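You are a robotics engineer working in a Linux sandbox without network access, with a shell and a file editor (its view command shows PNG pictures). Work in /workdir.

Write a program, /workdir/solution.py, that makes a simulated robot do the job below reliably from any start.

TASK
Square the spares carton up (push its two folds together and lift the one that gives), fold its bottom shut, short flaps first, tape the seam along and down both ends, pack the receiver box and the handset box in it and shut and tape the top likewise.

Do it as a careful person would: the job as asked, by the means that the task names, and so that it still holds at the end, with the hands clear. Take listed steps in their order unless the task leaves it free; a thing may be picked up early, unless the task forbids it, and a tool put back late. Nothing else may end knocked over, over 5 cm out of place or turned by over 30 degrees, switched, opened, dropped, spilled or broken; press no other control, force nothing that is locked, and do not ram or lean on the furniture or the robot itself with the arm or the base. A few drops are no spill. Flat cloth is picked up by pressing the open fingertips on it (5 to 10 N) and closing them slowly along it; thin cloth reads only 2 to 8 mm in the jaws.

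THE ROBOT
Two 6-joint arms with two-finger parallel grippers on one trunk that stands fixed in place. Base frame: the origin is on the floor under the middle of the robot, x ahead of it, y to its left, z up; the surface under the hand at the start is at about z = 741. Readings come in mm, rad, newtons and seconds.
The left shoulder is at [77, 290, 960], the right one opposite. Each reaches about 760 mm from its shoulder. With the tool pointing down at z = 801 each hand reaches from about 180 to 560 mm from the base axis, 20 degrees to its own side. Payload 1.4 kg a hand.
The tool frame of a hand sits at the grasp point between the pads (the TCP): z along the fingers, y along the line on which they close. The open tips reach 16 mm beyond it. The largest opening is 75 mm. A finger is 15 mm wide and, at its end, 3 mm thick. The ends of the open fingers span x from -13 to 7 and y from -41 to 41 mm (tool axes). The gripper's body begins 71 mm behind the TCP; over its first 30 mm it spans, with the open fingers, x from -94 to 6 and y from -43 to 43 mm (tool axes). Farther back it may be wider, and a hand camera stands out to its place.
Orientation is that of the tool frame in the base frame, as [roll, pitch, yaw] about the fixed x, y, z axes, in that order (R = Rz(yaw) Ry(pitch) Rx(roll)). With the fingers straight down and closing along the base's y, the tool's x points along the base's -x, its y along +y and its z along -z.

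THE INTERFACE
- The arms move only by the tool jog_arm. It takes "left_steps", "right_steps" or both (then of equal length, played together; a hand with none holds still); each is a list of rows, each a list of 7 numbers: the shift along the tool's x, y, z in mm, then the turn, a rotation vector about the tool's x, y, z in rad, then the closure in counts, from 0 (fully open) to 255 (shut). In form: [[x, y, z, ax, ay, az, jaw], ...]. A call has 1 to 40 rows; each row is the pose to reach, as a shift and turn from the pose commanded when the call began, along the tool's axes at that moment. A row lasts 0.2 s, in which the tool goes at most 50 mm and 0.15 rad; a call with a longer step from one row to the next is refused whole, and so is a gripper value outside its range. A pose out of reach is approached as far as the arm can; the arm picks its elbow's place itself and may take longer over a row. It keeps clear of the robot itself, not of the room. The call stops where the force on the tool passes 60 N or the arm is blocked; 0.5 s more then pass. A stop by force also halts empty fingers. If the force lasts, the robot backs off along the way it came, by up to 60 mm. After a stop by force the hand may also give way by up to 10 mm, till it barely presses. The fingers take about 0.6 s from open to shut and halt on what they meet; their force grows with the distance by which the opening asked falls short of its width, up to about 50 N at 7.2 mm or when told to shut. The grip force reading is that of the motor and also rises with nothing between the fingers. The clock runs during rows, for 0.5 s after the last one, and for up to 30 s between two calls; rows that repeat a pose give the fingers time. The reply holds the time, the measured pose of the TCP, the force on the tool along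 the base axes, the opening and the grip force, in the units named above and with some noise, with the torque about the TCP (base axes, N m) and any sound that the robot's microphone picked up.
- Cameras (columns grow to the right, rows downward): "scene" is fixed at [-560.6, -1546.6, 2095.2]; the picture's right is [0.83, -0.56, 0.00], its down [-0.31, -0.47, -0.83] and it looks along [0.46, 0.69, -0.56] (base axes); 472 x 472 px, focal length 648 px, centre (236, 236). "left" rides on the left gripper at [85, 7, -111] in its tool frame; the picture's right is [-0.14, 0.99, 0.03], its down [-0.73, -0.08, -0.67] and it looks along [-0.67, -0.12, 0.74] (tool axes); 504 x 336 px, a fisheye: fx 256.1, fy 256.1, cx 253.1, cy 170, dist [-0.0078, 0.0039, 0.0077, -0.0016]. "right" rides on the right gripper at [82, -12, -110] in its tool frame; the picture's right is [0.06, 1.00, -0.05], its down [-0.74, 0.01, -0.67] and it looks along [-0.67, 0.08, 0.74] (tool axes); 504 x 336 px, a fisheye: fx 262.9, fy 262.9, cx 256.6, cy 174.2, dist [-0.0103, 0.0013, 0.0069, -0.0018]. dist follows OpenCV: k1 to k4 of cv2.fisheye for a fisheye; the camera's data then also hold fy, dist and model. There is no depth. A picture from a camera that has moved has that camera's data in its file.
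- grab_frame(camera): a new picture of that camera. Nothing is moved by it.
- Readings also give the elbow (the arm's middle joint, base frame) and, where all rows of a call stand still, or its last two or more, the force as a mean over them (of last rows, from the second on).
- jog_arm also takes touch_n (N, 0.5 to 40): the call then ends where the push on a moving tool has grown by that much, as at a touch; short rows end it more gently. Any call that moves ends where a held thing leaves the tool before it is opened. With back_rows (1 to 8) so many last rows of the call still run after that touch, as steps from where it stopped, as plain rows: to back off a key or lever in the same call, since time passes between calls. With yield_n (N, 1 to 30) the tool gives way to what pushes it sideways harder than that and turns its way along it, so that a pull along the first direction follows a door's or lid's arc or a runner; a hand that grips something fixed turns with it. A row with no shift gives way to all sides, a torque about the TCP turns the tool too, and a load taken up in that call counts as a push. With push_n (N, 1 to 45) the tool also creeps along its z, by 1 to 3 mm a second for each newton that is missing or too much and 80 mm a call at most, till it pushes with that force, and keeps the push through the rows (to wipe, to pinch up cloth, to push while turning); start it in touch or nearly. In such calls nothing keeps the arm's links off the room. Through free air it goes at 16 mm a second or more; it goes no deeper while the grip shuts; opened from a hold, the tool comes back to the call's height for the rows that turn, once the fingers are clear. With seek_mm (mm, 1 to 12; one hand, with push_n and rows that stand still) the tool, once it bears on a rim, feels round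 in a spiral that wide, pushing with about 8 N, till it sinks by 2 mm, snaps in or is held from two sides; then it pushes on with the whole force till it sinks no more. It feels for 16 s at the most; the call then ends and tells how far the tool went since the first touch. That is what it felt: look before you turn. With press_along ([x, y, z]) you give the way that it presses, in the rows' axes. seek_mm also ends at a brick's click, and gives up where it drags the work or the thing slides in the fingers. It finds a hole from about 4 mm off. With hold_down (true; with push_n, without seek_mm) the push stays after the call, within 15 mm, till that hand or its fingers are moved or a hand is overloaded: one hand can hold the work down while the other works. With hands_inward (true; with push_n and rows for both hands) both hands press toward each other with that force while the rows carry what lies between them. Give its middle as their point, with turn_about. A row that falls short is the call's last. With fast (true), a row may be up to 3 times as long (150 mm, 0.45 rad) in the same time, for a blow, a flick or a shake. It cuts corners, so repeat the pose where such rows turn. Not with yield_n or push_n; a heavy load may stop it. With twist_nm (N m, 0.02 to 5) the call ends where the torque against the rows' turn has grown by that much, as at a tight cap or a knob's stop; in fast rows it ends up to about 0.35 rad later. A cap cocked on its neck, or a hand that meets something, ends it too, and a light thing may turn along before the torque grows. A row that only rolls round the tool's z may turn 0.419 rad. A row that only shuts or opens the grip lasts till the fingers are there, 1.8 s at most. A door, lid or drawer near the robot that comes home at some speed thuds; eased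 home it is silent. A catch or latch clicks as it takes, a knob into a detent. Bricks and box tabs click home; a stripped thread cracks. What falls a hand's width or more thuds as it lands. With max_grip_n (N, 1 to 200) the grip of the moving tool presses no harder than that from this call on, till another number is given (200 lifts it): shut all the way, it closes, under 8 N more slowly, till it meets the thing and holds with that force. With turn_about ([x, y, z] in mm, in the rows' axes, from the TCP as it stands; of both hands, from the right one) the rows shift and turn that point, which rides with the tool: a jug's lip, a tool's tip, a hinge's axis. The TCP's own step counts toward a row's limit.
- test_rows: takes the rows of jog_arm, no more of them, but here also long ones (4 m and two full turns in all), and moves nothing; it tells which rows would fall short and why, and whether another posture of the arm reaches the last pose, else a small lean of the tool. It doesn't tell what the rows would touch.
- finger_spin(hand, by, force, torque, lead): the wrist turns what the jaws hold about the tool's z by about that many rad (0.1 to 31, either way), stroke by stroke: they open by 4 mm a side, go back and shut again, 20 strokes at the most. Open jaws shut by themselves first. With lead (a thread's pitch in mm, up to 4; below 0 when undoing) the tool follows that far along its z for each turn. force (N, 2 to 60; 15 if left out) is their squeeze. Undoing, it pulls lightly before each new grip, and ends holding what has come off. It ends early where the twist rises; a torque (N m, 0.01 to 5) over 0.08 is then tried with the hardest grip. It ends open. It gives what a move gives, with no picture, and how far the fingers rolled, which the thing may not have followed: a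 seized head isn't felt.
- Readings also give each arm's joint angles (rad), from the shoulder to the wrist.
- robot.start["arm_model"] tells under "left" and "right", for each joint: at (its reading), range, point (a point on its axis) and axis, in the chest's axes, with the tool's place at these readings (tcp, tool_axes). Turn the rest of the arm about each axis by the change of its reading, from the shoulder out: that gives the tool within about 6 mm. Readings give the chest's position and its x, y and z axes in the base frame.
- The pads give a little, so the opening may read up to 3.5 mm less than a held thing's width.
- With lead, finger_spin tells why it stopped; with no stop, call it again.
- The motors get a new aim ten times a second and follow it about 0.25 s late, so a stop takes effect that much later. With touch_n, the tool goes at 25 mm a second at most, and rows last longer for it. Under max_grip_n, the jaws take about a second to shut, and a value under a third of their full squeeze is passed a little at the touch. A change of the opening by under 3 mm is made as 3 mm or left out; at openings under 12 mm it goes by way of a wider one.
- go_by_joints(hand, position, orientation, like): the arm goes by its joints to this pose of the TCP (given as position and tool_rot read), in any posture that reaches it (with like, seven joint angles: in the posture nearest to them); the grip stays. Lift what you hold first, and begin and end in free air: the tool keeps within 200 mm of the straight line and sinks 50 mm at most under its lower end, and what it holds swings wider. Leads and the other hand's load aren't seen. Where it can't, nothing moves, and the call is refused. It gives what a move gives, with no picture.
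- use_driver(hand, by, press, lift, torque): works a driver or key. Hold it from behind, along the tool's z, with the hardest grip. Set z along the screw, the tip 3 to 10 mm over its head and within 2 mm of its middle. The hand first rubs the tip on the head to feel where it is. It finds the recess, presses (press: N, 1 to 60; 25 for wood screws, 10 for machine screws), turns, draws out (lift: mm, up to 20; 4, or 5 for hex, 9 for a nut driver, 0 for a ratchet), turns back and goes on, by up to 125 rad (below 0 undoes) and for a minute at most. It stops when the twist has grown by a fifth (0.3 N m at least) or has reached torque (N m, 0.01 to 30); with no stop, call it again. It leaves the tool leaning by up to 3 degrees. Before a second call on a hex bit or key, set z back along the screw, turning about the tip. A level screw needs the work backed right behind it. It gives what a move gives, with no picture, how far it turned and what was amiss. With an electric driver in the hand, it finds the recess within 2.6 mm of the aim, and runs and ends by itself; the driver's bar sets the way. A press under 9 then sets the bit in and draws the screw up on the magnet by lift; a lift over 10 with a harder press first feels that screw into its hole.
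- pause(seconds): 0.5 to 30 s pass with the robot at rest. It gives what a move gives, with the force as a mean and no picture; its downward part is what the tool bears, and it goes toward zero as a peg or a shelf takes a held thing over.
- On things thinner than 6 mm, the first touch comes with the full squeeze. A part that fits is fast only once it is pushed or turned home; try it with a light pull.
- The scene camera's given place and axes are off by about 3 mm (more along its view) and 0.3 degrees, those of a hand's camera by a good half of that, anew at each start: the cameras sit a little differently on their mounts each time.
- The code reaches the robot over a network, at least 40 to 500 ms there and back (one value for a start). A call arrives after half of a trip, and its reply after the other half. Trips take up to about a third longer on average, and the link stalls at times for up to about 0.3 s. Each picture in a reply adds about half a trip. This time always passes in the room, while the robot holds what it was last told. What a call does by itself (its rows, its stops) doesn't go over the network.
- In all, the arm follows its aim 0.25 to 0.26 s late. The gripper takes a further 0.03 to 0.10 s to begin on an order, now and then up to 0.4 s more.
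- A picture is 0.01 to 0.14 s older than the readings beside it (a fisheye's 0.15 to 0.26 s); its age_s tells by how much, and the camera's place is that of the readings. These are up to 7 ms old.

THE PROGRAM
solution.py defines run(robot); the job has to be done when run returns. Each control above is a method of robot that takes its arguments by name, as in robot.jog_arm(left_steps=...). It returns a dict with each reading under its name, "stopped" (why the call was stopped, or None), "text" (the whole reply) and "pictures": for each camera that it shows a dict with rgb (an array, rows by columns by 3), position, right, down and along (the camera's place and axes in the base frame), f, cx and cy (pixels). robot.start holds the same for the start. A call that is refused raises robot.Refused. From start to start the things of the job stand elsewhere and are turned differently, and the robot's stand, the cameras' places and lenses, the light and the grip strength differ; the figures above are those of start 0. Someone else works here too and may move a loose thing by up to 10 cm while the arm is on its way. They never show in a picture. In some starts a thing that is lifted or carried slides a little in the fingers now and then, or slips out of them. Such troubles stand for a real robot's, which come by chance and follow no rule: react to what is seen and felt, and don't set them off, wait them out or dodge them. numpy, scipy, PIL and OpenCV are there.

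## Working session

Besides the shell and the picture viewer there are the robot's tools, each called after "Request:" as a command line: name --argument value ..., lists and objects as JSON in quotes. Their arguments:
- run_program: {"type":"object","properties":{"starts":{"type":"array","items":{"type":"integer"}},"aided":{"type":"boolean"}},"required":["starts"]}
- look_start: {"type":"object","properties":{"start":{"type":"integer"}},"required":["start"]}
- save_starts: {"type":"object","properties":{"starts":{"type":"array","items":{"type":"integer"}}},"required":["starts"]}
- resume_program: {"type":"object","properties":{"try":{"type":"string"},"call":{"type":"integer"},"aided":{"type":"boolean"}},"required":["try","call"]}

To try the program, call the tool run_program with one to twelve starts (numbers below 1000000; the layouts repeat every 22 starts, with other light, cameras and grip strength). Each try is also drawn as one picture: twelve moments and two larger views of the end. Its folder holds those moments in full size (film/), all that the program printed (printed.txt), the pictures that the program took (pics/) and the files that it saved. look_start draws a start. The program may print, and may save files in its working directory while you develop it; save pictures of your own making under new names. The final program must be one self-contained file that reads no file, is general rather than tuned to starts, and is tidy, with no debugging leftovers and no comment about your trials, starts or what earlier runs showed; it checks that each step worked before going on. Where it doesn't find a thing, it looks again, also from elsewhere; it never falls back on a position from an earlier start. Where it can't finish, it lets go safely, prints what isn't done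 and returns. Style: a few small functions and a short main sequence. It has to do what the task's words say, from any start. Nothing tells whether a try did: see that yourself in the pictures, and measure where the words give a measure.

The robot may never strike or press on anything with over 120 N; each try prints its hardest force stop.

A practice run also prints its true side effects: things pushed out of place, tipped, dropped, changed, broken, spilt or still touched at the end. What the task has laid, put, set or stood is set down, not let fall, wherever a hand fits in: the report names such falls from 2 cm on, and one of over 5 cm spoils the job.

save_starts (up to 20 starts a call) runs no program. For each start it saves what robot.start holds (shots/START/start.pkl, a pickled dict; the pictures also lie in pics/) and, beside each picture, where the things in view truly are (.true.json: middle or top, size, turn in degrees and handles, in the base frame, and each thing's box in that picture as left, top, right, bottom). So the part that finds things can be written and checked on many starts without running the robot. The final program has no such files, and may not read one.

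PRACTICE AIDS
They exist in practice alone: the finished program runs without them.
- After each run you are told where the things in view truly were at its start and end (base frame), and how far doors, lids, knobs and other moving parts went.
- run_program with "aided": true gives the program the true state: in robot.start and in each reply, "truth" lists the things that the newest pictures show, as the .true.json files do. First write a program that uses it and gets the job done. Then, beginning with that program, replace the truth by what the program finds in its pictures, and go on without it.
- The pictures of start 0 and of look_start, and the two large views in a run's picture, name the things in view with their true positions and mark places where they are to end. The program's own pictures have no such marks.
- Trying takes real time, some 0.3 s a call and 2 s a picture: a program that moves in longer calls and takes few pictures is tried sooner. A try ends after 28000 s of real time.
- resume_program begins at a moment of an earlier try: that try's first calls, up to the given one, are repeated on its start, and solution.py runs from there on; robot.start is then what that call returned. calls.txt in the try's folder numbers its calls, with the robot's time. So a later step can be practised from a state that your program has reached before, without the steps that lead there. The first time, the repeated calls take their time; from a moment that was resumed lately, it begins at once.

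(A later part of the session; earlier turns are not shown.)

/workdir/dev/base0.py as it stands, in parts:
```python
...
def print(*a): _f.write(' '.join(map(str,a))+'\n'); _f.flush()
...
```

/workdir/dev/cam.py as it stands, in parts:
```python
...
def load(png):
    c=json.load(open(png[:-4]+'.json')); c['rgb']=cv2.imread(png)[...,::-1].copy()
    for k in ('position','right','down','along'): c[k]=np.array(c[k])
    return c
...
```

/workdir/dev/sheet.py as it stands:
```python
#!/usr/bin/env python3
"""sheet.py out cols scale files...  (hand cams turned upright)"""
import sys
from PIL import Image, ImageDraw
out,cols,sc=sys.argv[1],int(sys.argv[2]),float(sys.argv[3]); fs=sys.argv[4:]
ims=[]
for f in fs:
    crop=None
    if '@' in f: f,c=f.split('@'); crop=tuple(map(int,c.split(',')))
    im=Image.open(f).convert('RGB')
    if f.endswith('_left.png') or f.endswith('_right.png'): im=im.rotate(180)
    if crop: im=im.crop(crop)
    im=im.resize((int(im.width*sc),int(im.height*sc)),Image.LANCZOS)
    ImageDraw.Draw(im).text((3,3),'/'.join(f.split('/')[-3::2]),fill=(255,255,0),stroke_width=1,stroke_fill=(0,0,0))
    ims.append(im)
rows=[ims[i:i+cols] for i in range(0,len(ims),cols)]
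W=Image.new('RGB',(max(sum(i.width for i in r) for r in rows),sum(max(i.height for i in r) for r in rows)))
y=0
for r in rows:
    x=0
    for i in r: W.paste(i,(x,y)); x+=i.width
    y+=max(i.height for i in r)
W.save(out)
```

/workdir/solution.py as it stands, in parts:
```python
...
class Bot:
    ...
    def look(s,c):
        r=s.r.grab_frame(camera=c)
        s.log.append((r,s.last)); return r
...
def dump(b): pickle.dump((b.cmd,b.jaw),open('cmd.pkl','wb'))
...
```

```bash
cd /workdir/dev && cat > geo.py <<'EOF'
import numpy as np
from scipy.spatial.transform import Rotation

X, Y, Z = np.eye(3)


def unit(v):
    return np.asarray(v, float) / np.linalg.norm(v)


def heading(deg):
    return np.array([np.cos(np.radians(deg)), np.sin(np.radians(deg)), 0.0])


def bearing(v):
    return np.degrees(np.arctan2(v[1], v[0]))


def wrap(deg, period=360):
    return (deg + period / 2) % period - period / 2


def spin(vector):
    """Rotation matrix of a rotation vector (rad)."""
    angle = np.linalg.norm(vector)
    x, y, z = np.asarray(vector) / max(angle, 1e-12)
    k = np.array([[0, -z, y], [z, 0, -x], [-y, x, 0]])
    return np.eye(3) + np.sin(angle) * k + (1 - np.cos(angle)) * k @ k


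def turn(axis, deg):
    return spin(np.radians(deg) * np.asarray(axis))


def rotvec(matrix):
    return Rotation.from_matrix(matrix).as_rotvec()


def tool_axes(fingers, closing):
    """Tool orientation with z along `fingers` and y as near to `closing` as can be."""
    z = unit(fingers)
    x = unit(np.cross(closing, z))
    return np.c_[x, np.cross(z, x), z]


def pointing(yaw, pitch=0, roll=0):
    """Fingers raised by `pitch` from straight down toward `yaw`, then rolled about themselves."""
    return turn(Z, yaw) @ turn(Y, -pitch) @ np.diag([-1.0, 1, -1]) @ turn(Z, roll)


SHOULDER = {"left": np.array([60.0, 300, 960]), "right": np.array([60.0, -300, 960])}
UPPER_ARM, FOREARM, WRIST_LINK = np.array([0, 0, 264.0]), np.array([245.0, 0, 60]), 74.0
WRIST_IN_TOOL = np.array([-44.0, 0, -166.3])
TOOL_ON_FLANGE = np.array([[0, 0, 1.0], [0, 1, 0], [-1, 0, 0]])
JOINT_LIMITS = np.array([[-140, 140], [-88, 118], [-70, 85], [-88, 88], [-88, 88], [-118, 118]])
JOINT_AXES = (Z, Y, Y, Y, Z, X)
JOINT_STIFFNESS = np.array([80e3, 80e3, 80e3, 10e3, 10e3, 10e3])


def links(side, joints):
    """Origins and orientations of the six links at these joint angles (deg)."""
    offsets = (0 * X, 20 * X, UPPER_ARM, FOREARM, WRIST_LINK * X, 0 * X)
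    p, R, out = SHOULDER[side], np.eye(3), []
    for offset, axis, angle in zip(offsets, JOINT_AXES, joints):
        p, R = p + R @ offset, R @ turn(axis, angle)
        out.append((p, R))
    return out


def forward(side, joints):
    p, R = links(side, joints)[-1]
    R = R @ TOOL_ON_FLANGE
    return p - R @ WRIST_IN_TOOL, R


def inverse(side, p, R):
    """Joint angles (deg) for a tool pose, and the least room (deg) that they leave to their limits."""
    wrist = p + R @ WRIST_IN_TOOL - SHOULDER[side]
    swing = bearing(wrist)
    M = turn(Z, -swing) @ R @ TOOL_ON_FLANGE.T
    pitch = np.arctan2(-M[2, 0], M[0, 0])
    yaw, roll = np.arcsin(np.clip(M[1, 0], -1, 1)), np.arctan2(-M[1, 2], M[1, 1])
    out = np.hypot(*wrist[:2]) - 20 - WRIST_LINK * np.cos(pitch)
    up = wrist[2] + WRIST_LINK * np.sin(pitch)
    a, b, c = UPPER_ARM[2], np.linalg.norm(FOREARM), np.hypot(out, up)
    bend = np.arccos(np.clip((c * c - a * a - b * b) / (2 * a * b), -1, 1))
    lift = np.arctan2(out, up) - np.arctan2(b * np.sin(bend), a + b * np.cos(bend))
    elbow = bend - np.arctan2(FOREARM[0], FOREARM[2])
    joints = np.r_[swing, np.degrees([lift, elbow, pitch - lift - elbow, yaw, roll])]
    room = min((joints - JOINT_LIMITS[:, 0]).min(), (JOINT_LIMITS[:, 1] - joints).min())
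    return joints, room - max(0, c - a - b)
EOF
cat > coll.py <<'EOF'
from geo import *
np.set_printoptions(precision=1,suppress=True,linewidth=220)
def seg(a,b,n=6): return np.linspace(a,b,n)
def hand_points(w):
    P=[]
    front=[(7,16,3),(11,0,5),(14,-15,8),(20,-40,18),(20,-62,23)]
    back=[(-7,16,3),(-15,0,5),(-25,-15,7),(-46,-46,12),(-68,-58,16),(-92,-62,20)]
    for s in(1,-1):
        for e in(front,back):
            for a,b in zip(e,e[1:]):
                for k in(0,1): P+=list(seg([a[0],s*(w/2+k*a[2]),a[1]],[b[0],s*(w/2+k*b[2]),b[1]],4))
    for z in(-71,-101):
        for y in(-43,0,43): P+=list(seg([-94,y,z],[6,y,z],5))
    for z in(-125,-150,-175,-195):
        for a in range(0,360,45): P.append(np.array([-44,0,z])+31*heading(a))
    P+=list(seg([-10,0,-122],[85,0,-122],6))
    for y in(-27,0,27): P+=[[104,y,-120],[87,y,-101],[87,y,-139],[69,y,-120]]
    return np.array(P,float)
_H={}
def arm_points(side,p,R,w=0):
    q,room=inverse(side,p,R); L=links(side,q)
    if w not in _H: _H[w]=hand_points(w)
    P=[p+_H[w]@R.T]
    o,M=L[3]
    P.append(o+np.array([np.array([74,0,z])+32*heading(a) for z in(40,92) for a in range(0,360,45)]+[np.array([36*np.cos(a),y,36*np.sin(a)]) for y in(-36,36) for a in np.arange(8)*np.pi/4])@M.T)
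    o,M=L[2]
    P.append(o+np.array([[x,y,60+z] for x in range(0,240,40) for y in(-25,25) for z in(-25,25)])@M.T)
    return np.vstack(P),q,room
def boxdist(P,c,R,half):
    d=np.abs((P-c)@R)-half
    return np.linalg.norm(np.maximum(d,0),axis=-1)+np.minimum(d.max(-1),0)
def plate(P): return boxdist(P,np.array([0,0,865.]),np.eye(3),np.array([125,400,30.])).min()
EOF
cat > t1.py <<'EOF'
from coll import *
import pickle
for cmd,jaw,r in pickle.load(open('../runs/010_start19/rec.pkl','rb'))[2:6]:
  for h in('left','right'):
    p=np.array(r[h+'_position']); R=Rotation.from_euler('xyz',r[h+'_tool_rot']).as_matrix()
    q,room=inverse(h,p,R); print(q,np.degrees(r[h+'_joint angles']),forward(h,q)[0]-p)
for c in ([480,0,815],[480,0,900]):
  print(c); print('beta ',*['%4d'%b for b in range(-40,51,10)])
  for phi in range(-180,181,15):
    o=[]
    for beta in range(-40,51,10):
        n=-Y; R=turn(Y,phi)@tool_axes(n,X)@turn(Y,-beta)   # phi=0: camera down; beta>0: camera toward wall
        p=np.array(c)-n*101-R@[0,0,16]
        P,q,room=arm_points('left',p,R,60)
        o.append('%4d'%room if room>0 and P[:,2].min()>745 and plate(P)>15 else '   T' if room>0 else '   .')
    print('%5d'%phi,*o)
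EOF
python3 t1.py
```

```text
[-26.9  40.4  11.1  22.9 -22.7  49.6] [ 26.9  40.4   0.  101.1  22.9  67.3 -49.5] [-0.  0.  0.]
[ 7.1 14.1 16.6 22.5 51.9 86. ] [  7.1  14.2   0.  106.5  22.5  38.   86. ] [-0.  0.  0.]
[-26.9  40.4  11.1  22.9 -22.7  49.5] [ 26.9  40.4   0.  101.1  22.8  67.3 -49.5] [-0. -0.  0.]
[ 7.1 20.8 24.8  8.  51.9 86.2] [  7.1  20.8   0.  114.9   7.9  38.1  86.2] [0. 0. 0.]
[-26.9  40.4  11.2  22.7 -22.6  49.5] [ 26.9  40.4   0.  101.1  22.8  67.3 -49.5] [-0.  0.  0.]
[ 7.  23.3 26.2  4.1 51.9 86.2] [  6.9  23.3   0.  116.2   4.1  38.1  86.2] [0. 0. 0.]
[-26.9  40.4  11.1  22.8 -22.6  49.5] [ 26.9  40.5   0.  101.1  22.8  67.3 -49.5] [0. 0. 0.]
[ 6.9 23.5 26.3  4.3 51.7 86.2] [  6.9  23.5   0.  116.3   4.3  38.3  86.2] [ 0. -0. -0.]
[480, 0, 815]
beta   -40  -30  -20  -10    0   10   20   30   40   50
 -180    .    .    .    .    .    T   18   22   21   19
 -165    .    .    .    .    .    T    T   23   21   20
 -150    .    .    .    .    .    T    T   17   10    2
 -135    .    .    .    .    .    T    T    .    .    .
 -120    .    .    .    .    .    .    .    .    .    .
 -105    .    .    .    .    .    .    .    .    .    .
  -90    .    .    .    .    .    .    .    .    .    .
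  -75    .    .    .    1    .    .    .    .    .    .
  -60   18   18   18   11    .    .    .    .    .    .
  -45   37   36   23    T    .    .    .    .    .    .
  -30   44   34   21    T    T    .    .    .    .    .
  -15   42   31   20    T    T    .    .    .    .    .
    0   39   29   18    T    T    .    .    .    .    .
   15   29   26   17    T    T    .    .    .    .    .
   30    .    7   15    T    T    .    .    .    .    .
   45    .    .    .    T    T    .    .    .    .    .
   60    .    .    .    .    T    .    .    .    .    .
   75    .    .    .    .    0    .    .    .    .    .
   90    .    .    .    .    0    5    .    .    .    .
  105    .    .    .    .    T    9   14    9    4    .
  120    .    .    .    .    .    T    T   25   24   22
  135    .    .    .    .    .    T    T   24   22   21
  150    .    .    .    .    .    T    T   23   21   19
  165    .    .    .    .    .    T    T   22   21   19
  180    .    .    .    .    .    T   18   22   21   19
[480, 0, 900]
beta   -40  -30  -20  -10    0   10   20   30   40   50
 -180    .    .    .    .    .    8   18   22   21   19
 -165    .    .    .    .    .    7   17   23   20   14
 -150    .    .    .    .    .    7   14    6    .    .
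 -135    .    .    .    .    .    6    .    .    .    .
 -120    .    .    .    .    .    .    .    .    .    .
 -105    .    .    .    .    0    .    .    .    .    .
  -90    .    .    .    .    0    .    .    .    .    .
  -75   12   13   14   12    0    .    .    .    .    .
  -60   31   33   24   11    0    .    .    .    .    .
  -45   41   36   23   11    0    .    .    .    .    .
  -30   44   34   21   10    0    .    .    .    .    .
  -15   42   31   20    9    0    .    .    .    .    .
    0   38   29   18    8    0    .    .    .    .    .
   15   13   20   17    7    0    .    .    .    .    .
   30    .    .    4    6    0    .    .    .    .    .
   45    .    .    .    .    0    .    .    .    .    .
   60    .    .    .    .    0    .    .    .    .    .
   75    .    .    .    .    0    .    .    .    .    .
   90    .    .    .    .    0    9    8    2    .    .
  105    .    .    .    .    0    9   19   22   19   17
  120    .    .    .    .    .    9   19   25   24   22
  135    .    .    .    .    .    9   19   24   22   21
  150    .    .    .    .    .    8   18   23   21   19
  165    .    .    .    .    .    8   18   22   21   19
  180    .    .    .    .    .    8   18   22   21   19
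```

```bash
cd /workdir/dev && cat > t1.py <<'EOF'
from coll import *
import pickle
np.set_printoptions(precision=3)
D=[]
for run in('010_start19','011_start19'):
 for cmd,jaw,r in pickle.load(open(f'../runs/{run}/rec.pkl','rb')):
  for h in('left','right'):
    p=np.array(r[h+'_position']); R=Rotation.from_euler('xyz',r[h+'_tool_rot']).as_matrix()
    q,_=inverse(h,p,R); qc,_=inverse(h,*cmd[h]); L=links(h,q)
    F=np.array(r[h+'_contact_force']); M=np.array(r[h+'_moment'])
    tau=[ (Rl@a)@(np.cross((p-o)/1000,F)+M) for (o,Rl),a in zip(L,JOINT_AXES)]
    D.append((h,np.radians(q-qc),tau))
for h in('left','right'):
  A=np.array([d[1] for d in D if d[0]==h]); B=np.array([d[2] for d in D if d[0]==h])
  for j in range(6):
    k=np.polyfit(A[:,j],B[:,j],1); print(h,j,k,'res %.3f'%np.std(B[:,j]-np.polyval(k,A[:,j])),'rng %.2f'%np.ptp(B[:,j]))
EOF
python3 t1.py
```

```text
left 0 [11.364 -0.092] res 0.297 rng 1.33
left 1 [69.485 -0.859] res 0.262 rng 9.23
left 2 [42.189 -0.988] res 0.340 rng 3.90
left 3 [49.881 -0.053] res 0.250 rng 1.78
left 4 [11.561  0.002] res 0.112 rng 0.83
left 5 [-0.647 -0.053] res 0.085 rng 0.33
right 0 [33.835  0.045] res 0.360 rng 1.57
right 1 [76.872 -0.422] res 0.472 rng 5.08
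right 2 [72.698  0.734] res 0.463 rng 5.02
right 3 [11.215 -0.157] res 0.189 rng 2.60
right 4 [ 8.087 -0.148] res 0.236 rng 1.74
right 5 [8.37  0.076] res 0.054 rng 0.64
```

```bash
cd /workdir/dev && cat > motion.py <<'EOF'


class Trouble(Exception):
    """A step did not work."""


class Aim:
    """Where a hand is to be, how wide its jaws are, and with what force it pushes at a point of the tool."""

    def __init__(self, p, R, width, push=(0, 0, 0), at=(0, 0, 16)):
        self.p, self.R, self.width = np.array(p, float), R, width
        self.push, self.at = np.array(push, float), np.array(at, float)

    def but(self, **changes):
        return Aim(**{**vars(self), **changes})

    def shifted(self, by, **changes):
        return self.but(p=self.p + by, **changes)

    def toward(self, other, share):
        R = self.R @ spin(share * rotvec(self.R.T @ other.R))
        return Aim(self.p + share * (other.p - self.p), R, self.width + share * (other.width - self.width),
                   self.push + share * (other.push - self.push), other.at)

    @property
    def tip(self):
        return self.p + self.R @ self.at


def tip_at(point, R, width, push=(0, 0, 0), at=(0, 0, 16)):
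    return Aim(point - R @ at, R, width, push, at)


def give(side, joints, point, force):
    """How far (deg) the soft joints must be led ahead for the arm to exert this force at this point."""
    torques = [R @ axis @ np.cross(point - p, force) for (p, R), axis in zip(links(side, joints), JOINT_AXES)]
    return np.degrees(torques / JOINT_STIFFNESS)


class Hand:
    def __init__(self, rig, side):
        self.rig, self.side = rig, side
        self.skew, self.offset = np.eye(3), np.zeros(3)
        self.weight, self.weight_at = 0.0, np.zeros(3)
        self.trim = np.zeros(6)
        self.commanded = self.reading()
        self.aim = Aim(*self.commanded, self.width())

    def reading(self):
        state = self.rig.state
        R = Rotation.from_euler("xyz", state[self.side + "_tool_rot"]).as_matrix()
        return np.array(state[self.side + "_position"]), R

    def width(self):
        return self.rig.state[self.side + "_grip_width"]

    def now(self):
        p, R = self.reading()
        return self.aim.but(p=p + self.offset, R=R @ self.skew)

    def joints(self, aim):
        return inverse(self.side, aim.p - self.offset, aim.R @ self.skew.T)

    def command(self, aim):
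        joints, room = self.joints(aim)
        if room < 0:
            raise Trouble(f"the {self.side} hand cannot reach {aim.p.round()} {joints.round()}")
        joints = (joints + self.trim + give(self.side, joints, aim.tip, aim.push)
                  + give(self.side, joints, aim.p + aim.R @ self.weight_at, self.weight * Z))
        return forward(self.side, np.clip(joints, JOINT_LIMITS[:, 0] + 1, JOINT_LIMITS[:, 1] - 1))


class Rig:
    def __init__(self, robot):
        self.robot, self.state = robot, robot.start
        self.left, self.right = Hand(self, "left"), Hand(self, "right")

    def play(self, tracks):
        """Send one row for each aim of the tracks, which are of equal length."""
        for first in range(0, len(next(iter(tracks.values()))), 40):
            rows = {}
            for hand, aims in tracks.items():
                p0, R0 = hand.commanded
                steps = rows[hand.side + "_steps"] = []
                for aim in aims[first:first + 40]:
                    p, R = hand.commanded = hand.command(aim)
                    hand.aim = aim
                    steps.append([*(R0.T @ (p - p0)).tolist(), *rotvec(R0.T @ R).tolist(),
                                  int(np.clip(round(255 * (1 - aim.width / 75)), 0, 255))])
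            self.state = self.robot.jog_arm(**rows)
            if self.state["stopped"] or "short" in self.state["text"]:
                raise Trouble("stopped")

    def move(self, paths, speed=100, rest=0):
        """Lead each hand through its aims (lists of equal length) in straight lines, at `speed` mm/s."""
        paths = {hand: [hand.aim] + (way if isinstance(way, list) else [way]) for hand, way in paths.items()}
        tracks = {hand: [] for hand in paths}
        for leg in range(1, len(next(iter(paths.values())))):
            count = 1
            for hand, way in paths.items():
                (p0, R0), (p1, R1) = hand.command(way[leg - 1]), hand.command(way[leg])
                length = max(np.linalg.norm(p1 - p0), 250 * np.linalg.norm(rotvec(R0.T @ R1)))
                count = max(count, int(np.ceil(length / min(0.2 * speed, 32))))
            for hand, way in paths.items():
                tracks[hand] += [way[leg - 1].toward(way[leg], (i + 1) / count) for i in range(count)]
        self.play({hand: track + track[-1:] * rest for hand, track in tracks.items()})

    def swing(self, aims, speed=160):
        """Go to these aims through free air by turning each joint evenly."""
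        paths = {}
        for hand, aim in aims.items():
            start, end = hand.joints(hand.aim)[0], hand.joints(aim)[0]
            paths[hand] = []
            for share in np.linspace(0, 1, 7)[1:-1]:
                p, R = forward(hand.side, start + share * (end - start))
                paths[hand].append(hand.aim.toward(aim, share).but(p=p + hand.offset, R=R @ hand.skew))
            paths[hand].append(aim)
        self.move(paths, speed)
EOF
cat > dev.py <<'EOF'


# ---------------- dev only ----------------
import pickle, base64, builtins, traceback
np.set_printoptions(precision=1, suppress=True, linewidth=250)
_f = open('log.txt', 'w')
def log(*a): _f.write(' '.join(map(str, a)) + '\n'); _f.flush()
def _short(n): return n.replace('spares carton', 'c').replace(' flap', '').replace(' bottom', 'B').replace(' top', 'T').replace(' wall','W').replace('c ','').replace('front','f').replace('back','b').replace('left','l').replace('right','r')
class Spy:
    def __init__(s, robot, n=0):
        s.r, s.n, s.start, s.Refused, s.rig = robot, n, robot.start, robot.Refused, None
        s.T = {t['name']: t for t in robot.start.get('truth', [])}; s.states = {}; s.rec = []
    def __getattr__(s, name):
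        def call(**kw):
            r = getattr(s.r, name)(**kw); s.n += 1
            s.T.update({t['name']: t for t in r.get('truth', [])})
            s.rec.append((s.n, name, {k: v for k, v in r.items() if k != 'pictures'}, {c: {k: v for k, v in p.items()} for c, p in r.get('pictures', {}).items()}))
            o = [f'#{s.n} {name[:4]}', kw.get('camera', r.get('time', ''))]
            if s.rig is not None:
                if 'left_position' in r:
                    s.rig.state = r
                    for h in (s.rig.left, s.rig.right):
                        if h.side + '_steps' in kw:
                            a = h.now(); o += [h.side[0].upper(), h.aim.tip.round(), 'e', a.tip - h.aim.tip, np.degrees(rotvec(a.R @ h.aim.R.T)).round(), 'w%.0f' % h.width()]
                s.snap()
            ex = ' | '.join(l for l in r['text'].split('\n') if not l.startswith(('time:', 'left_', 'right_', 'chest ', 'right joints allow', 'left joints allow', 'taken')))
            if ex: o += ['TEXT', ex]
            log(*o)
            t = sorted(f"{_short(t['name'])}={t['now']:.0f}" for t in r.get('truth', []) if 'now' in t and abs(t['now']) > 2 and 'back wall' not in t['name'])
            t += [f"{t['name'][:3]}{[int(x) for x in t['centre']]}y{t['yaw']:.0f}t{t['tilt']}" for t in r.get('truth', []) if t['name'] in SHOW]
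            if t and t != s.__dict__.get('_t'): log('        ', *t); s._t = t
            return r
        return call
    def snap(s):
        rig = s.rig; robot, state = rig.robot, rig.state
        rig.robot, rig.state = None, {k: v for k, v in state.items() if k not in ('pictures', 'truth', 'text')}
        s.states[s.n] = _dumps(rig); rig.robot, rig.state = robot, state
SHOW = ['spares carton']
import io
class _P(pickle.Pickler):
    def persistent_id(s, o):
        return o.__name__ if isinstance(o, type) and globals().get(o.__name__) is o and o.__module__ == __name__ else None
class _U(pickle.Unpickler):
    def persistent_load(s, n): return globals()[n]
def _dumps(o):
    b = io.BytesIO(); _P(b).dump(o); return b.getvalue()
def run(robot):
    spy = Spy(robot, RESUME_N)
    try:
        if RESUME:
            rig = _U(io.BytesIO(base64.b64decode(RESUME))).load(); rig.robot = spy
        else:
            rig = Rig(spy)
        spy.rig = rig
        main(rig)
    except Exception:
        log(traceback.format_exc()); builtins.print(traceback.format_exc()[-600:])
    if spy.rig is not None: spy.snap()
    pickle.dump(spy.states, open('states.pkl', 'wb')); pickle.dump(spy.rec, open('rec.pkl', 'wb'))
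EOF
cat > build.py <<'EOF'
#!/usr/bin/env python3
"""build.py main.py [try call]"""
import sys,pickle,base64,glob,os
os.chdir('/workdir/dev')
parts=[p for p in open('PARTS').read().split()]
src=''.join(open(p).read() for p in parts)+open('dev.py').read()
if len(sys.argv)>2:
    d=glob.glob(f'../runs/{sys.argv[2]}*')[0]; n=int(sys.argv[3])
    st=pickle.load(open(d+'/states.pkl','rb'))[n]
    src+=f'RESUME_N={n}\nRESUME={base64.b64encode(st)!r}\n'
else: src+='RESUME_N=0\nRESUME=None\n'
src+=open(sys.argv[1]).read()
compile(src,'solution.py','exec'); open('../solution.py','w').write(src)
EOF
chmod +x build.py; echo geo.py motion.py > PARTS
cat > last.sh <<'EOF'
#!/bin/bash
# last.sh nlog npics cols scale : tail of the newest run's log, sheet of its last pictures
cd /workdir; R=$(ls -d runs/* | tail -1); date; echo $R; tail -n ${1:-30} $R/log.txt | cut -c1-220 | sed 's/\. / /g; s/\.\]/]/g; s/  */ /g; s/\[ /[/g'
[ "${2:-0}" -gt 0 ] && dev/sheet.py v/a.png ${3:-3} ${4:-1} $(ls $R/pics/*.png | tail -n $2); true
EOF
chmod +x last.sh
cat > m.py <<'EOF'
def main(rig):
    L,Rh=rig.left,rig.right; T=rig.robot.T; look=lambda c='scene':rig.robot.grab_frame(camera=c)
    c=T['spares carton']; a=c['yaw']; u=heading(a); o=np.array(c['centre']); o[2]=c['foot_top_z'][0]
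    stop=tip_at(o-120*u,pointing(a,50,-90),0); push=tip_at(o+265*u,pointing(a,-8),50,at=(7,0,16))
    rig.swing({L:stop.shifted(60*Z),Rh:push.shifted(60*Z)})
    rig.move({L:stop.but(push=-2*Z),Rh:push.but(push=-2*Z)})
    rig.move({L:stop.shifted(22*u,push=-3*Z),Rh:push.shifted(-25*u,push=-1*Z)},50)
    rig.move({L:L.aim.but(push=-4*Z+12*u),Rh:Rh.aim.but(push=-12*u)},50)
    def fold(deg,tilt,f,r=140,down=8):
        t=np.radians(deg); return tip_at(o+u*(102+r*np.cos(t))+Z*(r*np.sin(t)-down),pointing(a,tilt),50,f,(7,0,16))
    rig.move({Rh:fold(15,-8,-12*u)},30)
    rig.move({Rh:fold(30,-8,-6*u,down=12),L:L.aim.but(push=-4*Z+6*u)},40)
    look()
    rig.move({Rh:fold(50,-8,-3*u,down=16),L:L.aim.but(push=-3*Z+3*u)},40)
    rig.move({Rh:[fold(70,0,-2*u,down=20),fold(90,10,-2*u,down=20)]},40)
    look()
    rig.move({Rh:fold(108,25,-2*u-3*Z,down=20)},40)
    look()
    rig.move({L:stop.shifted(-70*u+15*Z)},60)
    for d in (120,130,140):
        rig.move({Rh:fold(d,25,-3*Z,down=18)},40)
    look()
    rig.move({Rh:[fold(125,25,0*Z,down=10),fold(110,20,0*Z,down=10),fold(95,15,0*Z,down=10),fold(70,10,0*Z,down=0),fold(70,10,0*Z,down=-40)]},50)
    look()
EOF
./build.py m.py
```

```text
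(no output)
```

Request:
run_program --starts '[19]' --aided true

```text
start 19: the program ran to its end; ended at 22 s after 13 calls; force stops 0; side effects: sp receiver is still touched; picture: runs/013_start19/film.png
truly, at the start (base frame, mm): spares carton middle [430.0, 17.0, 743.0], turned -74.0 degrees; receiver box middle [424.0, 266.0, 758.0], turned -47.0 degrees; spares carton inside top [387.0, 5.0, 814.0], turned -74.0 degrees; handset box middle [661.0, 218.0, 755.0], turned 143.0 degrees; blue tape gun middle [503.0, -358.0, 770.0], turned 2.0 degrees; spares carton left bottom flap middle [343.0, 24.0, 749.0], turned to 0.0 degrees (shut 90.0, open 0.0); spares carton left wall middle [422.0, 46.0, 749.0], turned to 2.0 degrees (shut 90.0, open 0.0); spares carton front bottom flap middle [347.0, -6.0, 743.0], turned to 0.0 degrees (shut 90.0, open 0.0); spares carton left top flap middle [501.0, 68.0, 749.0], turned to 0.0 degrees (shut 90.0, open 0.0); spares carton right bottom flap middle [397.0, -169.0, 745.0], turned to -0.0 degrees (shut 90.0, open 0.0); spares carton back bottom flap middle [385.0, -141.0, 751.0], turned to 0.0 degrees (shut 90.0, open 0.0); spares carton front top flap middle [513.0, 41.0, 743.0], turned to 0.0 degrees (shut 90.0, open 0.0); spares carton back wall middle [468.0, -118.0, 751.0], turned to 178.0 degrees (shut 90.0, open 0.0)
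truly, at the end (base frame, mm): spares carton middle [416.0, 64.0, 743.0], turned -75.0 degrees; receiver box middle [406.0, 333.0, 758.0], turned -46.0 degrees; spares carton inside top [373.0, 53.0, 814.0], turned -75.0 degrees; handset box middle [661.0, 218.0, 755.0], turned 143.0 degrees; spares carton back wall middle [452.0, -71.0, 751.0], turned to 178.0 degrees (shut 90.0, open 0.0); spares carton left wall middle [409.0, 94.0, 749.0], turned to 2.0 degrees (shut 90.0, open 0.0); spares carton back top flap middle [535.0, -49.0, 751.0], turned to 0.0 degrees (shut 90.0, open 0.0); spares carton left bottom flap middle [329.0, 73.0, 749.0], turned to 0.0 degrees (shut 90.0, open 0.0); spares carton left top flap middle [488.0, 115.0, 749.0], turned to 0.0 degrees (shut 90.0, open 0.0); spares carton back bottom flap middle [368.0, -93.0, 751.0], turned to 0.0 degrees (shut 90.0, open 0.0); spares carton front bottom flap middle [333.0, 42.0, 743.0], turned to 0.0 degrees (shut 90.0, open 0.0); spares carton front top flap middle [500.0, 86.0, 743.0], turned to 0.0 degrees (shut 90.0, open 0.0); blue tape gun middle [503.0, -357.0, 770.0], turned 1.0 degrees
truly, parts that move: spares carton left bottom flap turns from 90 (shut) to 0 (open) degrees: 0 at the start, 0 to 0 on the way, 0 at the end; spares carton left wall turns from 90 (shut) to 0 (open) degrees: 2 at the start, 2 to 2 on the way, 2 at the end; spares carton front bottom flap turns from 90 (shut) to 0 (open) degrees: 0 at the start, 0 to 0 on the way, 0 at the end; spares carton left top flap turns from 90 (shut) to 0 (open) degrees: 0 at the start, 0 to 0 on the way, 0 at the end; spares carton right bottom flap turns from 90 (shut) to 0 (open) degrees: -0 at the start, -0 to -0 on the way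, -0 at the end; spares carton back bottom flap turns from 90 (shut) to 0 (open) degrees: 0 at the start, 0 to 0 on the way, 0 at the end; spares carton front top flap turns from 90 (shut) to 0 (open) degrees: 0 at the start, 0 to 0 on the way, 0 at the end; spares carton back wall turns from 90 (shut) to 0 (open) degrees: 178 at the start, 178 to 178 on the way, 178 at the end
, line 264, in run
    main(rig)
    ~~~~^^^^^
  File "solution.py", line 291, in main
    rig.move({Rh:fold(d,25,-3*Z,down=18)},40)
    ~~~~~~~~^^^^^^^^^^^^^^^^^^^^^^^^^^^^^^^^^
  File "solution.py", line 192, in move
    (p0, R0), (p1, R1) = hand.command(way[leg - 1]), hand.command(way[leg])
                                                     ~~~~~~~~~~~~^^^^^^^^^^
  File "solution.py", line 158, in command
    raise Trouble(f"the {self.side} hand cannot reach {aim.p.round()} {joints.round()}")
<run_path>.Trouble: the right hand cannot reach [439. -13. 862.] [ 40.  60. -49.  90. -23. 117.]
```

```bash
/workdir/dev/last.sh 50 4 4 0.9
```

```text
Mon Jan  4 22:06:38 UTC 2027
runs/013_start19
#1 jog_ 3.1 L [397 132 801] e [2.5 0.9 1.1] [0 -1 -0] w0 R [503 -238 801] e [-2.5 -3 3 ] [-0 0 -0] w50
 spa[430, 17, 743]y-74t0
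#2 jog_ 4.6 L [397 132 741] e [7 0.4 7.7] [0 -3 -0] w0 R [503 -238 741] e [4.5 -3.1 9.5] [-0 -1 -0] w50
#3 jog_ 5.9 L [403 111 741] e [11.1 4.1 7.6] [1 -3 0] w0 R [496 -214 741] e [7.1 -6.7 2.6] [-0 -1 -0] w50
#4 jog_ 8.0 L [403 111 741] e [8.2 -18.8 13.8] [-3 -4 -2] w0 R [496 -214 741] e [-27.8 54.4 17.4] [10 5 3] w50
 spa[414, 61, 743]y-73t0
#5 jog_ 9.7 R [495 -211 769] e [-35.4 56.5 8.3] [11 7 3] w50
 spa[416, 65, 743]y-75t0
#6 jog_ 11.2 L [403 111 741] e [9 -15.2 12.2] [-2 -4 -2] w0 R [492 -198 799] e [-18.9 31.7 1.3] [6 4 2] w50
 spa[416, 64, 743]y-75t0
#7 grab scene
#8 jog_ 13.2 L [403 111 741] e [9.3 -12.4 11.4] [-2 -4 -2] w0 R [483 -168 832] e [-8.5 13.8 -4.3] [3 2 1] w50
#9 jog_ 16.5 R [458 -81 861] e [-1.5 12 3.8] [3 0 1] w50
#10 grab scene
#11 jog_ 19.3 R [446 -39 854] e [-4.2 12.3 -6 ] [3 1 0] w50
#12 grab scene
#13 jog_ 21.9 L [378 200 756] e [-0.6 -0.3 -3.5] [0 -0 -0] w0
Traceback (most recent call last):
 File "solution.py", line 264, in run
 main(rig)
 ~~~~^^^^^
 File "solution.py", line 291, in main
 rig.move({Rh:fold(d,25,-3*Z,down=18)},40)
 ~~~~~~~~^^^^^^^^^^^^^^^^^^^^^^^^^^^^^^^^^
 File "solution.py", line 192, in move
 (p0, R0), (p1, R1) = hand.command(way[leg - 1]), hand.command(way[leg])
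 ~~~~~~~~~~~~^^^^^^^^^^
 File "solution.py", line 158, in command
 raise Trouble(f"the {self.side} hand cannot reach {aim.p.round()} {joints.round()}")
<run_path>.Trouble: the right hand cannot reach [439 -13 862] [40 60 -49 90 -23 117]
```

View /workdir/v/a.png

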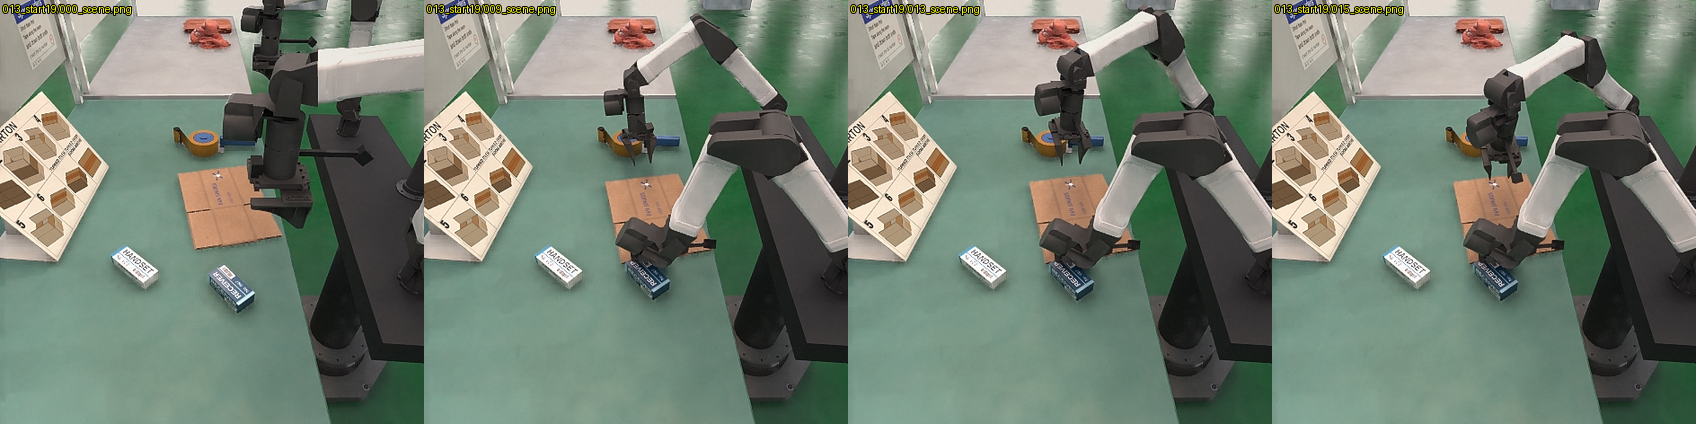

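```bash
cd /workdir && ls && ls dev && cat dev/geo.py dev/motion.py
```

```text
dev
pics
runs
shots
solution.py
start0
v
PARTS
base0.py
build.py
cam.py
camerr.py
coll.py
dev.py
geo.py
kin.py
last.sh
log.txt
m.py
motion.py
sheet.py
t1.py
import numpy as np
from scipy.spatial.transform import Rotation

X, Y, Z = np.eye(3)


def unit(v):
    return np.asarray(v, float) / np.linalg.norm(v)


def heading(deg):
    return np.array([np.cos(np.radians(deg)), np.sin(np.radians(deg)), 0.0])


def bearing(v):
    return np.degrees(np.arctan2(v[1], v[0]))


def wrap(deg, period=360):
    return (deg + period / 2) % period - period / 2


def spin(vector):
    """Rotation matrix of a rotation vector (rad)."""
    angle = np.linalg.norm(vector)
    x, y, z = np.asarray(vector) / max(angle, 1e-12)
    k = np.array([[0, -z, y], [z, 0, -x], [-y, x, 0]])
    return np.eye(3) + np.sin(angle) * k + (1 - np.cos(angle)) * k @ k


def turn(axis, deg):
    return spin(np.radians(deg) * np.asarray(axis))


def rotvec(matrix):
    return Rotation.from_matrix(matrix).as_rotvec()


def tool_axes(fingers, closing):
    """Tool orientation with z along `fingers` and y as near to `closing` as can be."""
    z = unit(fingers)
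    x = unit(np.cross(closing, z))
    return np.c_[x, np.cross(z, x), z]


def pointing(yaw, pitch=0, roll=0):
    """Fingers raised by `pitch` from straight down toward `yaw`, then rolled about themselves."""
    return turn(Z, yaw) @ turn(Y, -pitch) @ np.diag([-1.0, 1, -1]) @ turn(Z, roll)


SHOULDER = {"left": np.array([60.0, 300, 960]), "right": np.array([60.0, -300, 960])}
UPPER_ARM, FOREARM, WRIST_LINK = np.array([0, 0, 264.0]), np.array([245.0, 0, 60]), 74.0
WRIST_IN_TOOL = np.array([-44.0, 0, -166.3])
TOOL_ON_FLANGE = np.array([[0, 0, 1.0], [0, 1, 0], [-1, 0, 0]])
JOINT_LIMITS = np.array([[-140, 140], [-88, 118], [-70, 85], [-88, 88], [-88, 88], [-118, 118]])
JOINT_AXES = (Z, Y, Y, Y, Z, X)
JOINT_STIFFNESS = np.array([80e3, 80e3, 80e3, 10e3, 10e3, 10e3])


def links(side, joints):
    """Origins and orientations of the six links at these joint angles (deg)."""
    offsets = (0 * X, 20 * X, UPPER_ARM, FOREARM, WRIST_LINK * X, 0 * X)
    p, R, out = SHOULDER[side], np.eye(3), []
    for offset, axis, angle in zip(offsets, JOINT_AXES, joints):
        p, R = p + R @ offset, R @ turn(axis, angle)
        out.append((p, R))
    return out


def forward(side, joints):
    p, R = links(side, joints)[-1]
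    R = R @ TOOL_ON_FLANGE
    return p - R @ WRIST_IN_TOOL, R


def inverse(side, p, R):
    """Joint angles (deg) for a tool pose, and the least room (deg) that they leave to their limits."""
    wrist = p + R @ WRIST_IN_TOOL - SHOULDER[side]
    swing = bearing(wrist)
    M = turn(Z, -swing) @ R @ TOOL_ON_FLANGE.T
    pitch = np.arctan2(-M[2, 0], M[0, 0])
    yaw, roll = np.arcsin(np.clip(M[1, 0], -1, 1)), np.arctan2(-M[1, 2], M[1, 1])
    out = np.hypot(*wrist[:2]) - 20 - WRIST_LINK * np.cos(pitch)
    up = wrist[2] + WRIST_LINK * np.sin(pitch)
    a, b, c = UPPER_ARM[2], np.linalg.norm(FOREARM), np.hypot(out, up)
    bend = np.arccos(np.clip((c * c - a * a - b * b) / (2 * a * b), -1, 1))
    lift = np.arctan2(out, up) - np.arctan2(b * np.sin(bend), a + b * np.cos(bend))
    elbow = bend - np.arctan2(FOREARM[0], FOREARM[2])
    joints = np.r_[swing, np.degrees([lift, elbow, pitch - lift - elbow, yaw, roll])]
    room = min((joints - JOINT_LIMITS[:, 0]).min(), (JOINT_LIMITS[:, 1] - joints).min())
    return joints, room - max(0, c - a - b)


class Trouble(Exception):
    """A step did not work."""


class Aim:
    """Where a hand is to be, how wide its jaws are, and with what force it pushes at a point of the tool."""

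    def __init__(self, p, R, width, push=(0, 0, 0), at=(0, 0, 16)):
        self.p, self.R, self.width = np.array(p, float), R, width
        self.push, self.at = np.array(push, float), np.array(at, float)

    def but(self, **changes):
        return Aim(**{**vars(self), **changes})

    def shifted(self, by, **changes):
        return self.but(p=self.p + by, **changes)

    def toward(self, other, share):
        R = self.R @ spin(share * rotvec(self.R.T @ other.R))
        return Aim(self.p + share * (other.p - self.p), R, self.width + share * (other.width - self.width),
                   self.push + share * (other.push - self.push), other.at)

    @property
    def tip(self):
        return self.p + self.R @ self.at


def tip_at(point, R, width, push=(0, 0, 0), at=(0, 0, 16)):
    return Aim(point - R @ at, R, width, push, at)


def give(side, joints, point, force):
    """How far (deg) the soft joints must be led ahead for the arm to exert this force at this point."""
    torques = [R @ axis @ np.cross(point - p, force) for (p, R), axis in zip(links(side, joints), JOINT_AXES)]
    return np.degrees(torques / JOINT_STIFFNESS)


class Hand:
    def __init__(self, rig, side):
        self.rig, self.side = rig, side
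        self.skew, self.offset = np.eye(3), np.zeros(3)
        self.weight, self.weight_at = 0.0, np.zeros(3)
        self.trim = np.zeros(6)
        self.commanded = self.reading()
        self.aim = Aim(*self.commanded, self.width())

    def reading(self):
        state = self.rig.state
        R = Rotation.from_euler("xyz", state[self.side + "_tool_rot"]).as_matrix()
        return np.array(state[self.side + "_position"]), R

    def width(self):
        return self.rig.state[self.side + "_grip_width"]

    def now(self):
        p, R = self.reading()
        return self.aim.but(p=p + self.offset, R=R @ self.skew)

    def joints(self, aim):
        return inverse(self.side, aim.p - self.offset, aim.R @ self.skew.T)

    def command(self, aim):
        joints, room = self.joints(aim)
        if room < 0:
            raise Trouble(f"the {self.side} hand cannot reach {aim.p.round()} {joints.round()}")
        joints = (joints + self.trim + give(self.side, joints, aim.tip, aim.push)
                  + give(self.side, joints, aim.p + aim.R @ self.weight_at, self.weight * Z))
        return forward(self.side, np.clip(joints, JOINT_LIMITS[:, 0] + 1, JOINT_LIMITS[:, 1] - 1))


class Rig:
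    def __init__(self, robot):
        self.robot, self.state = robot, robot.start
        self.left, self.right = Hand(self, "left"), Hand(self, "right")

    def play(self, tracks):
        """Send one row for each aim of the tracks, which are of equal length."""
        for first in range(0, len(next(iter(tracks.values()))), 40):
            rows = {}
            for hand, aims in tracks.items():
                p0, R0 = hand.commanded
                steps = rows[hand.side + "_steps"] = []
                for aim in aims[first:first + 40]:
                    p, R = hand.commanded = hand.command(aim)
                    hand.aim = aim
                    steps.append([*(R0.T @ (p - p0)).tolist(), *rotvec(R0.T @ R).tolist(),
                                  int(np.clip(round(255 * (1 - aim.width / 75)), 0, 255))])
            self.state = self.robot.jog_arm(**rows)
            if self.state["stopped"] or "short" in self.state["text"]:
                raise Trouble("stopped")

    def move(self, paths, speed=100, rest=0):
        """Lead each hand through its aims (lists of equal length) in straight lines, at `speed` mm/s."""
        paths = {hand: [hand.aim] + (way if isinstance(way, list) else [way]) for hand, way in paths.items()}
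        tracks = {hand: [] for hand in paths}
        for leg in range(1, len(next(iter(paths.values())))):
            count = 1
            for hand, way in paths.items():
                (p0, R0), (p1, R1) = hand.command(way[leg - 1]), hand.command(way[leg])
                length = max(np.linalg.norm(p1 - p0), 250 * np.linalg.norm(rotvec(R0.T @ R1)))
                count = max(count, int(np.ceil(length / min(0.2 * speed, 32))))
            for hand, way in paths.items():
                tracks[hand] += [way[leg - 1].toward(way[leg], (i + 1) / count) for i in range(count)]
        self.play({hand: track + track[-1:] * rest for hand, track in tracks.items()})

    def swing(self, aims, speed=160):
        """Go to these aims through free air by turning each joint evenly."""
        paths = {}
        for hand, aim in aims.items():
            start, end = hand.joints(hand.aim)[0], hand.joints(aim)[0]
            paths[hand] = []
            for share in np.linspace(0, 1, 7)[1:-1]:
                p, R = forward(hand.side, start + share * (end - start))
                paths[hand].append(hand.aim.toward(aim, share).but(p=p + hand.offset, R=R @ hand.skew))
            paths[hand].append(aim)
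        self.move(paths, speed)
```

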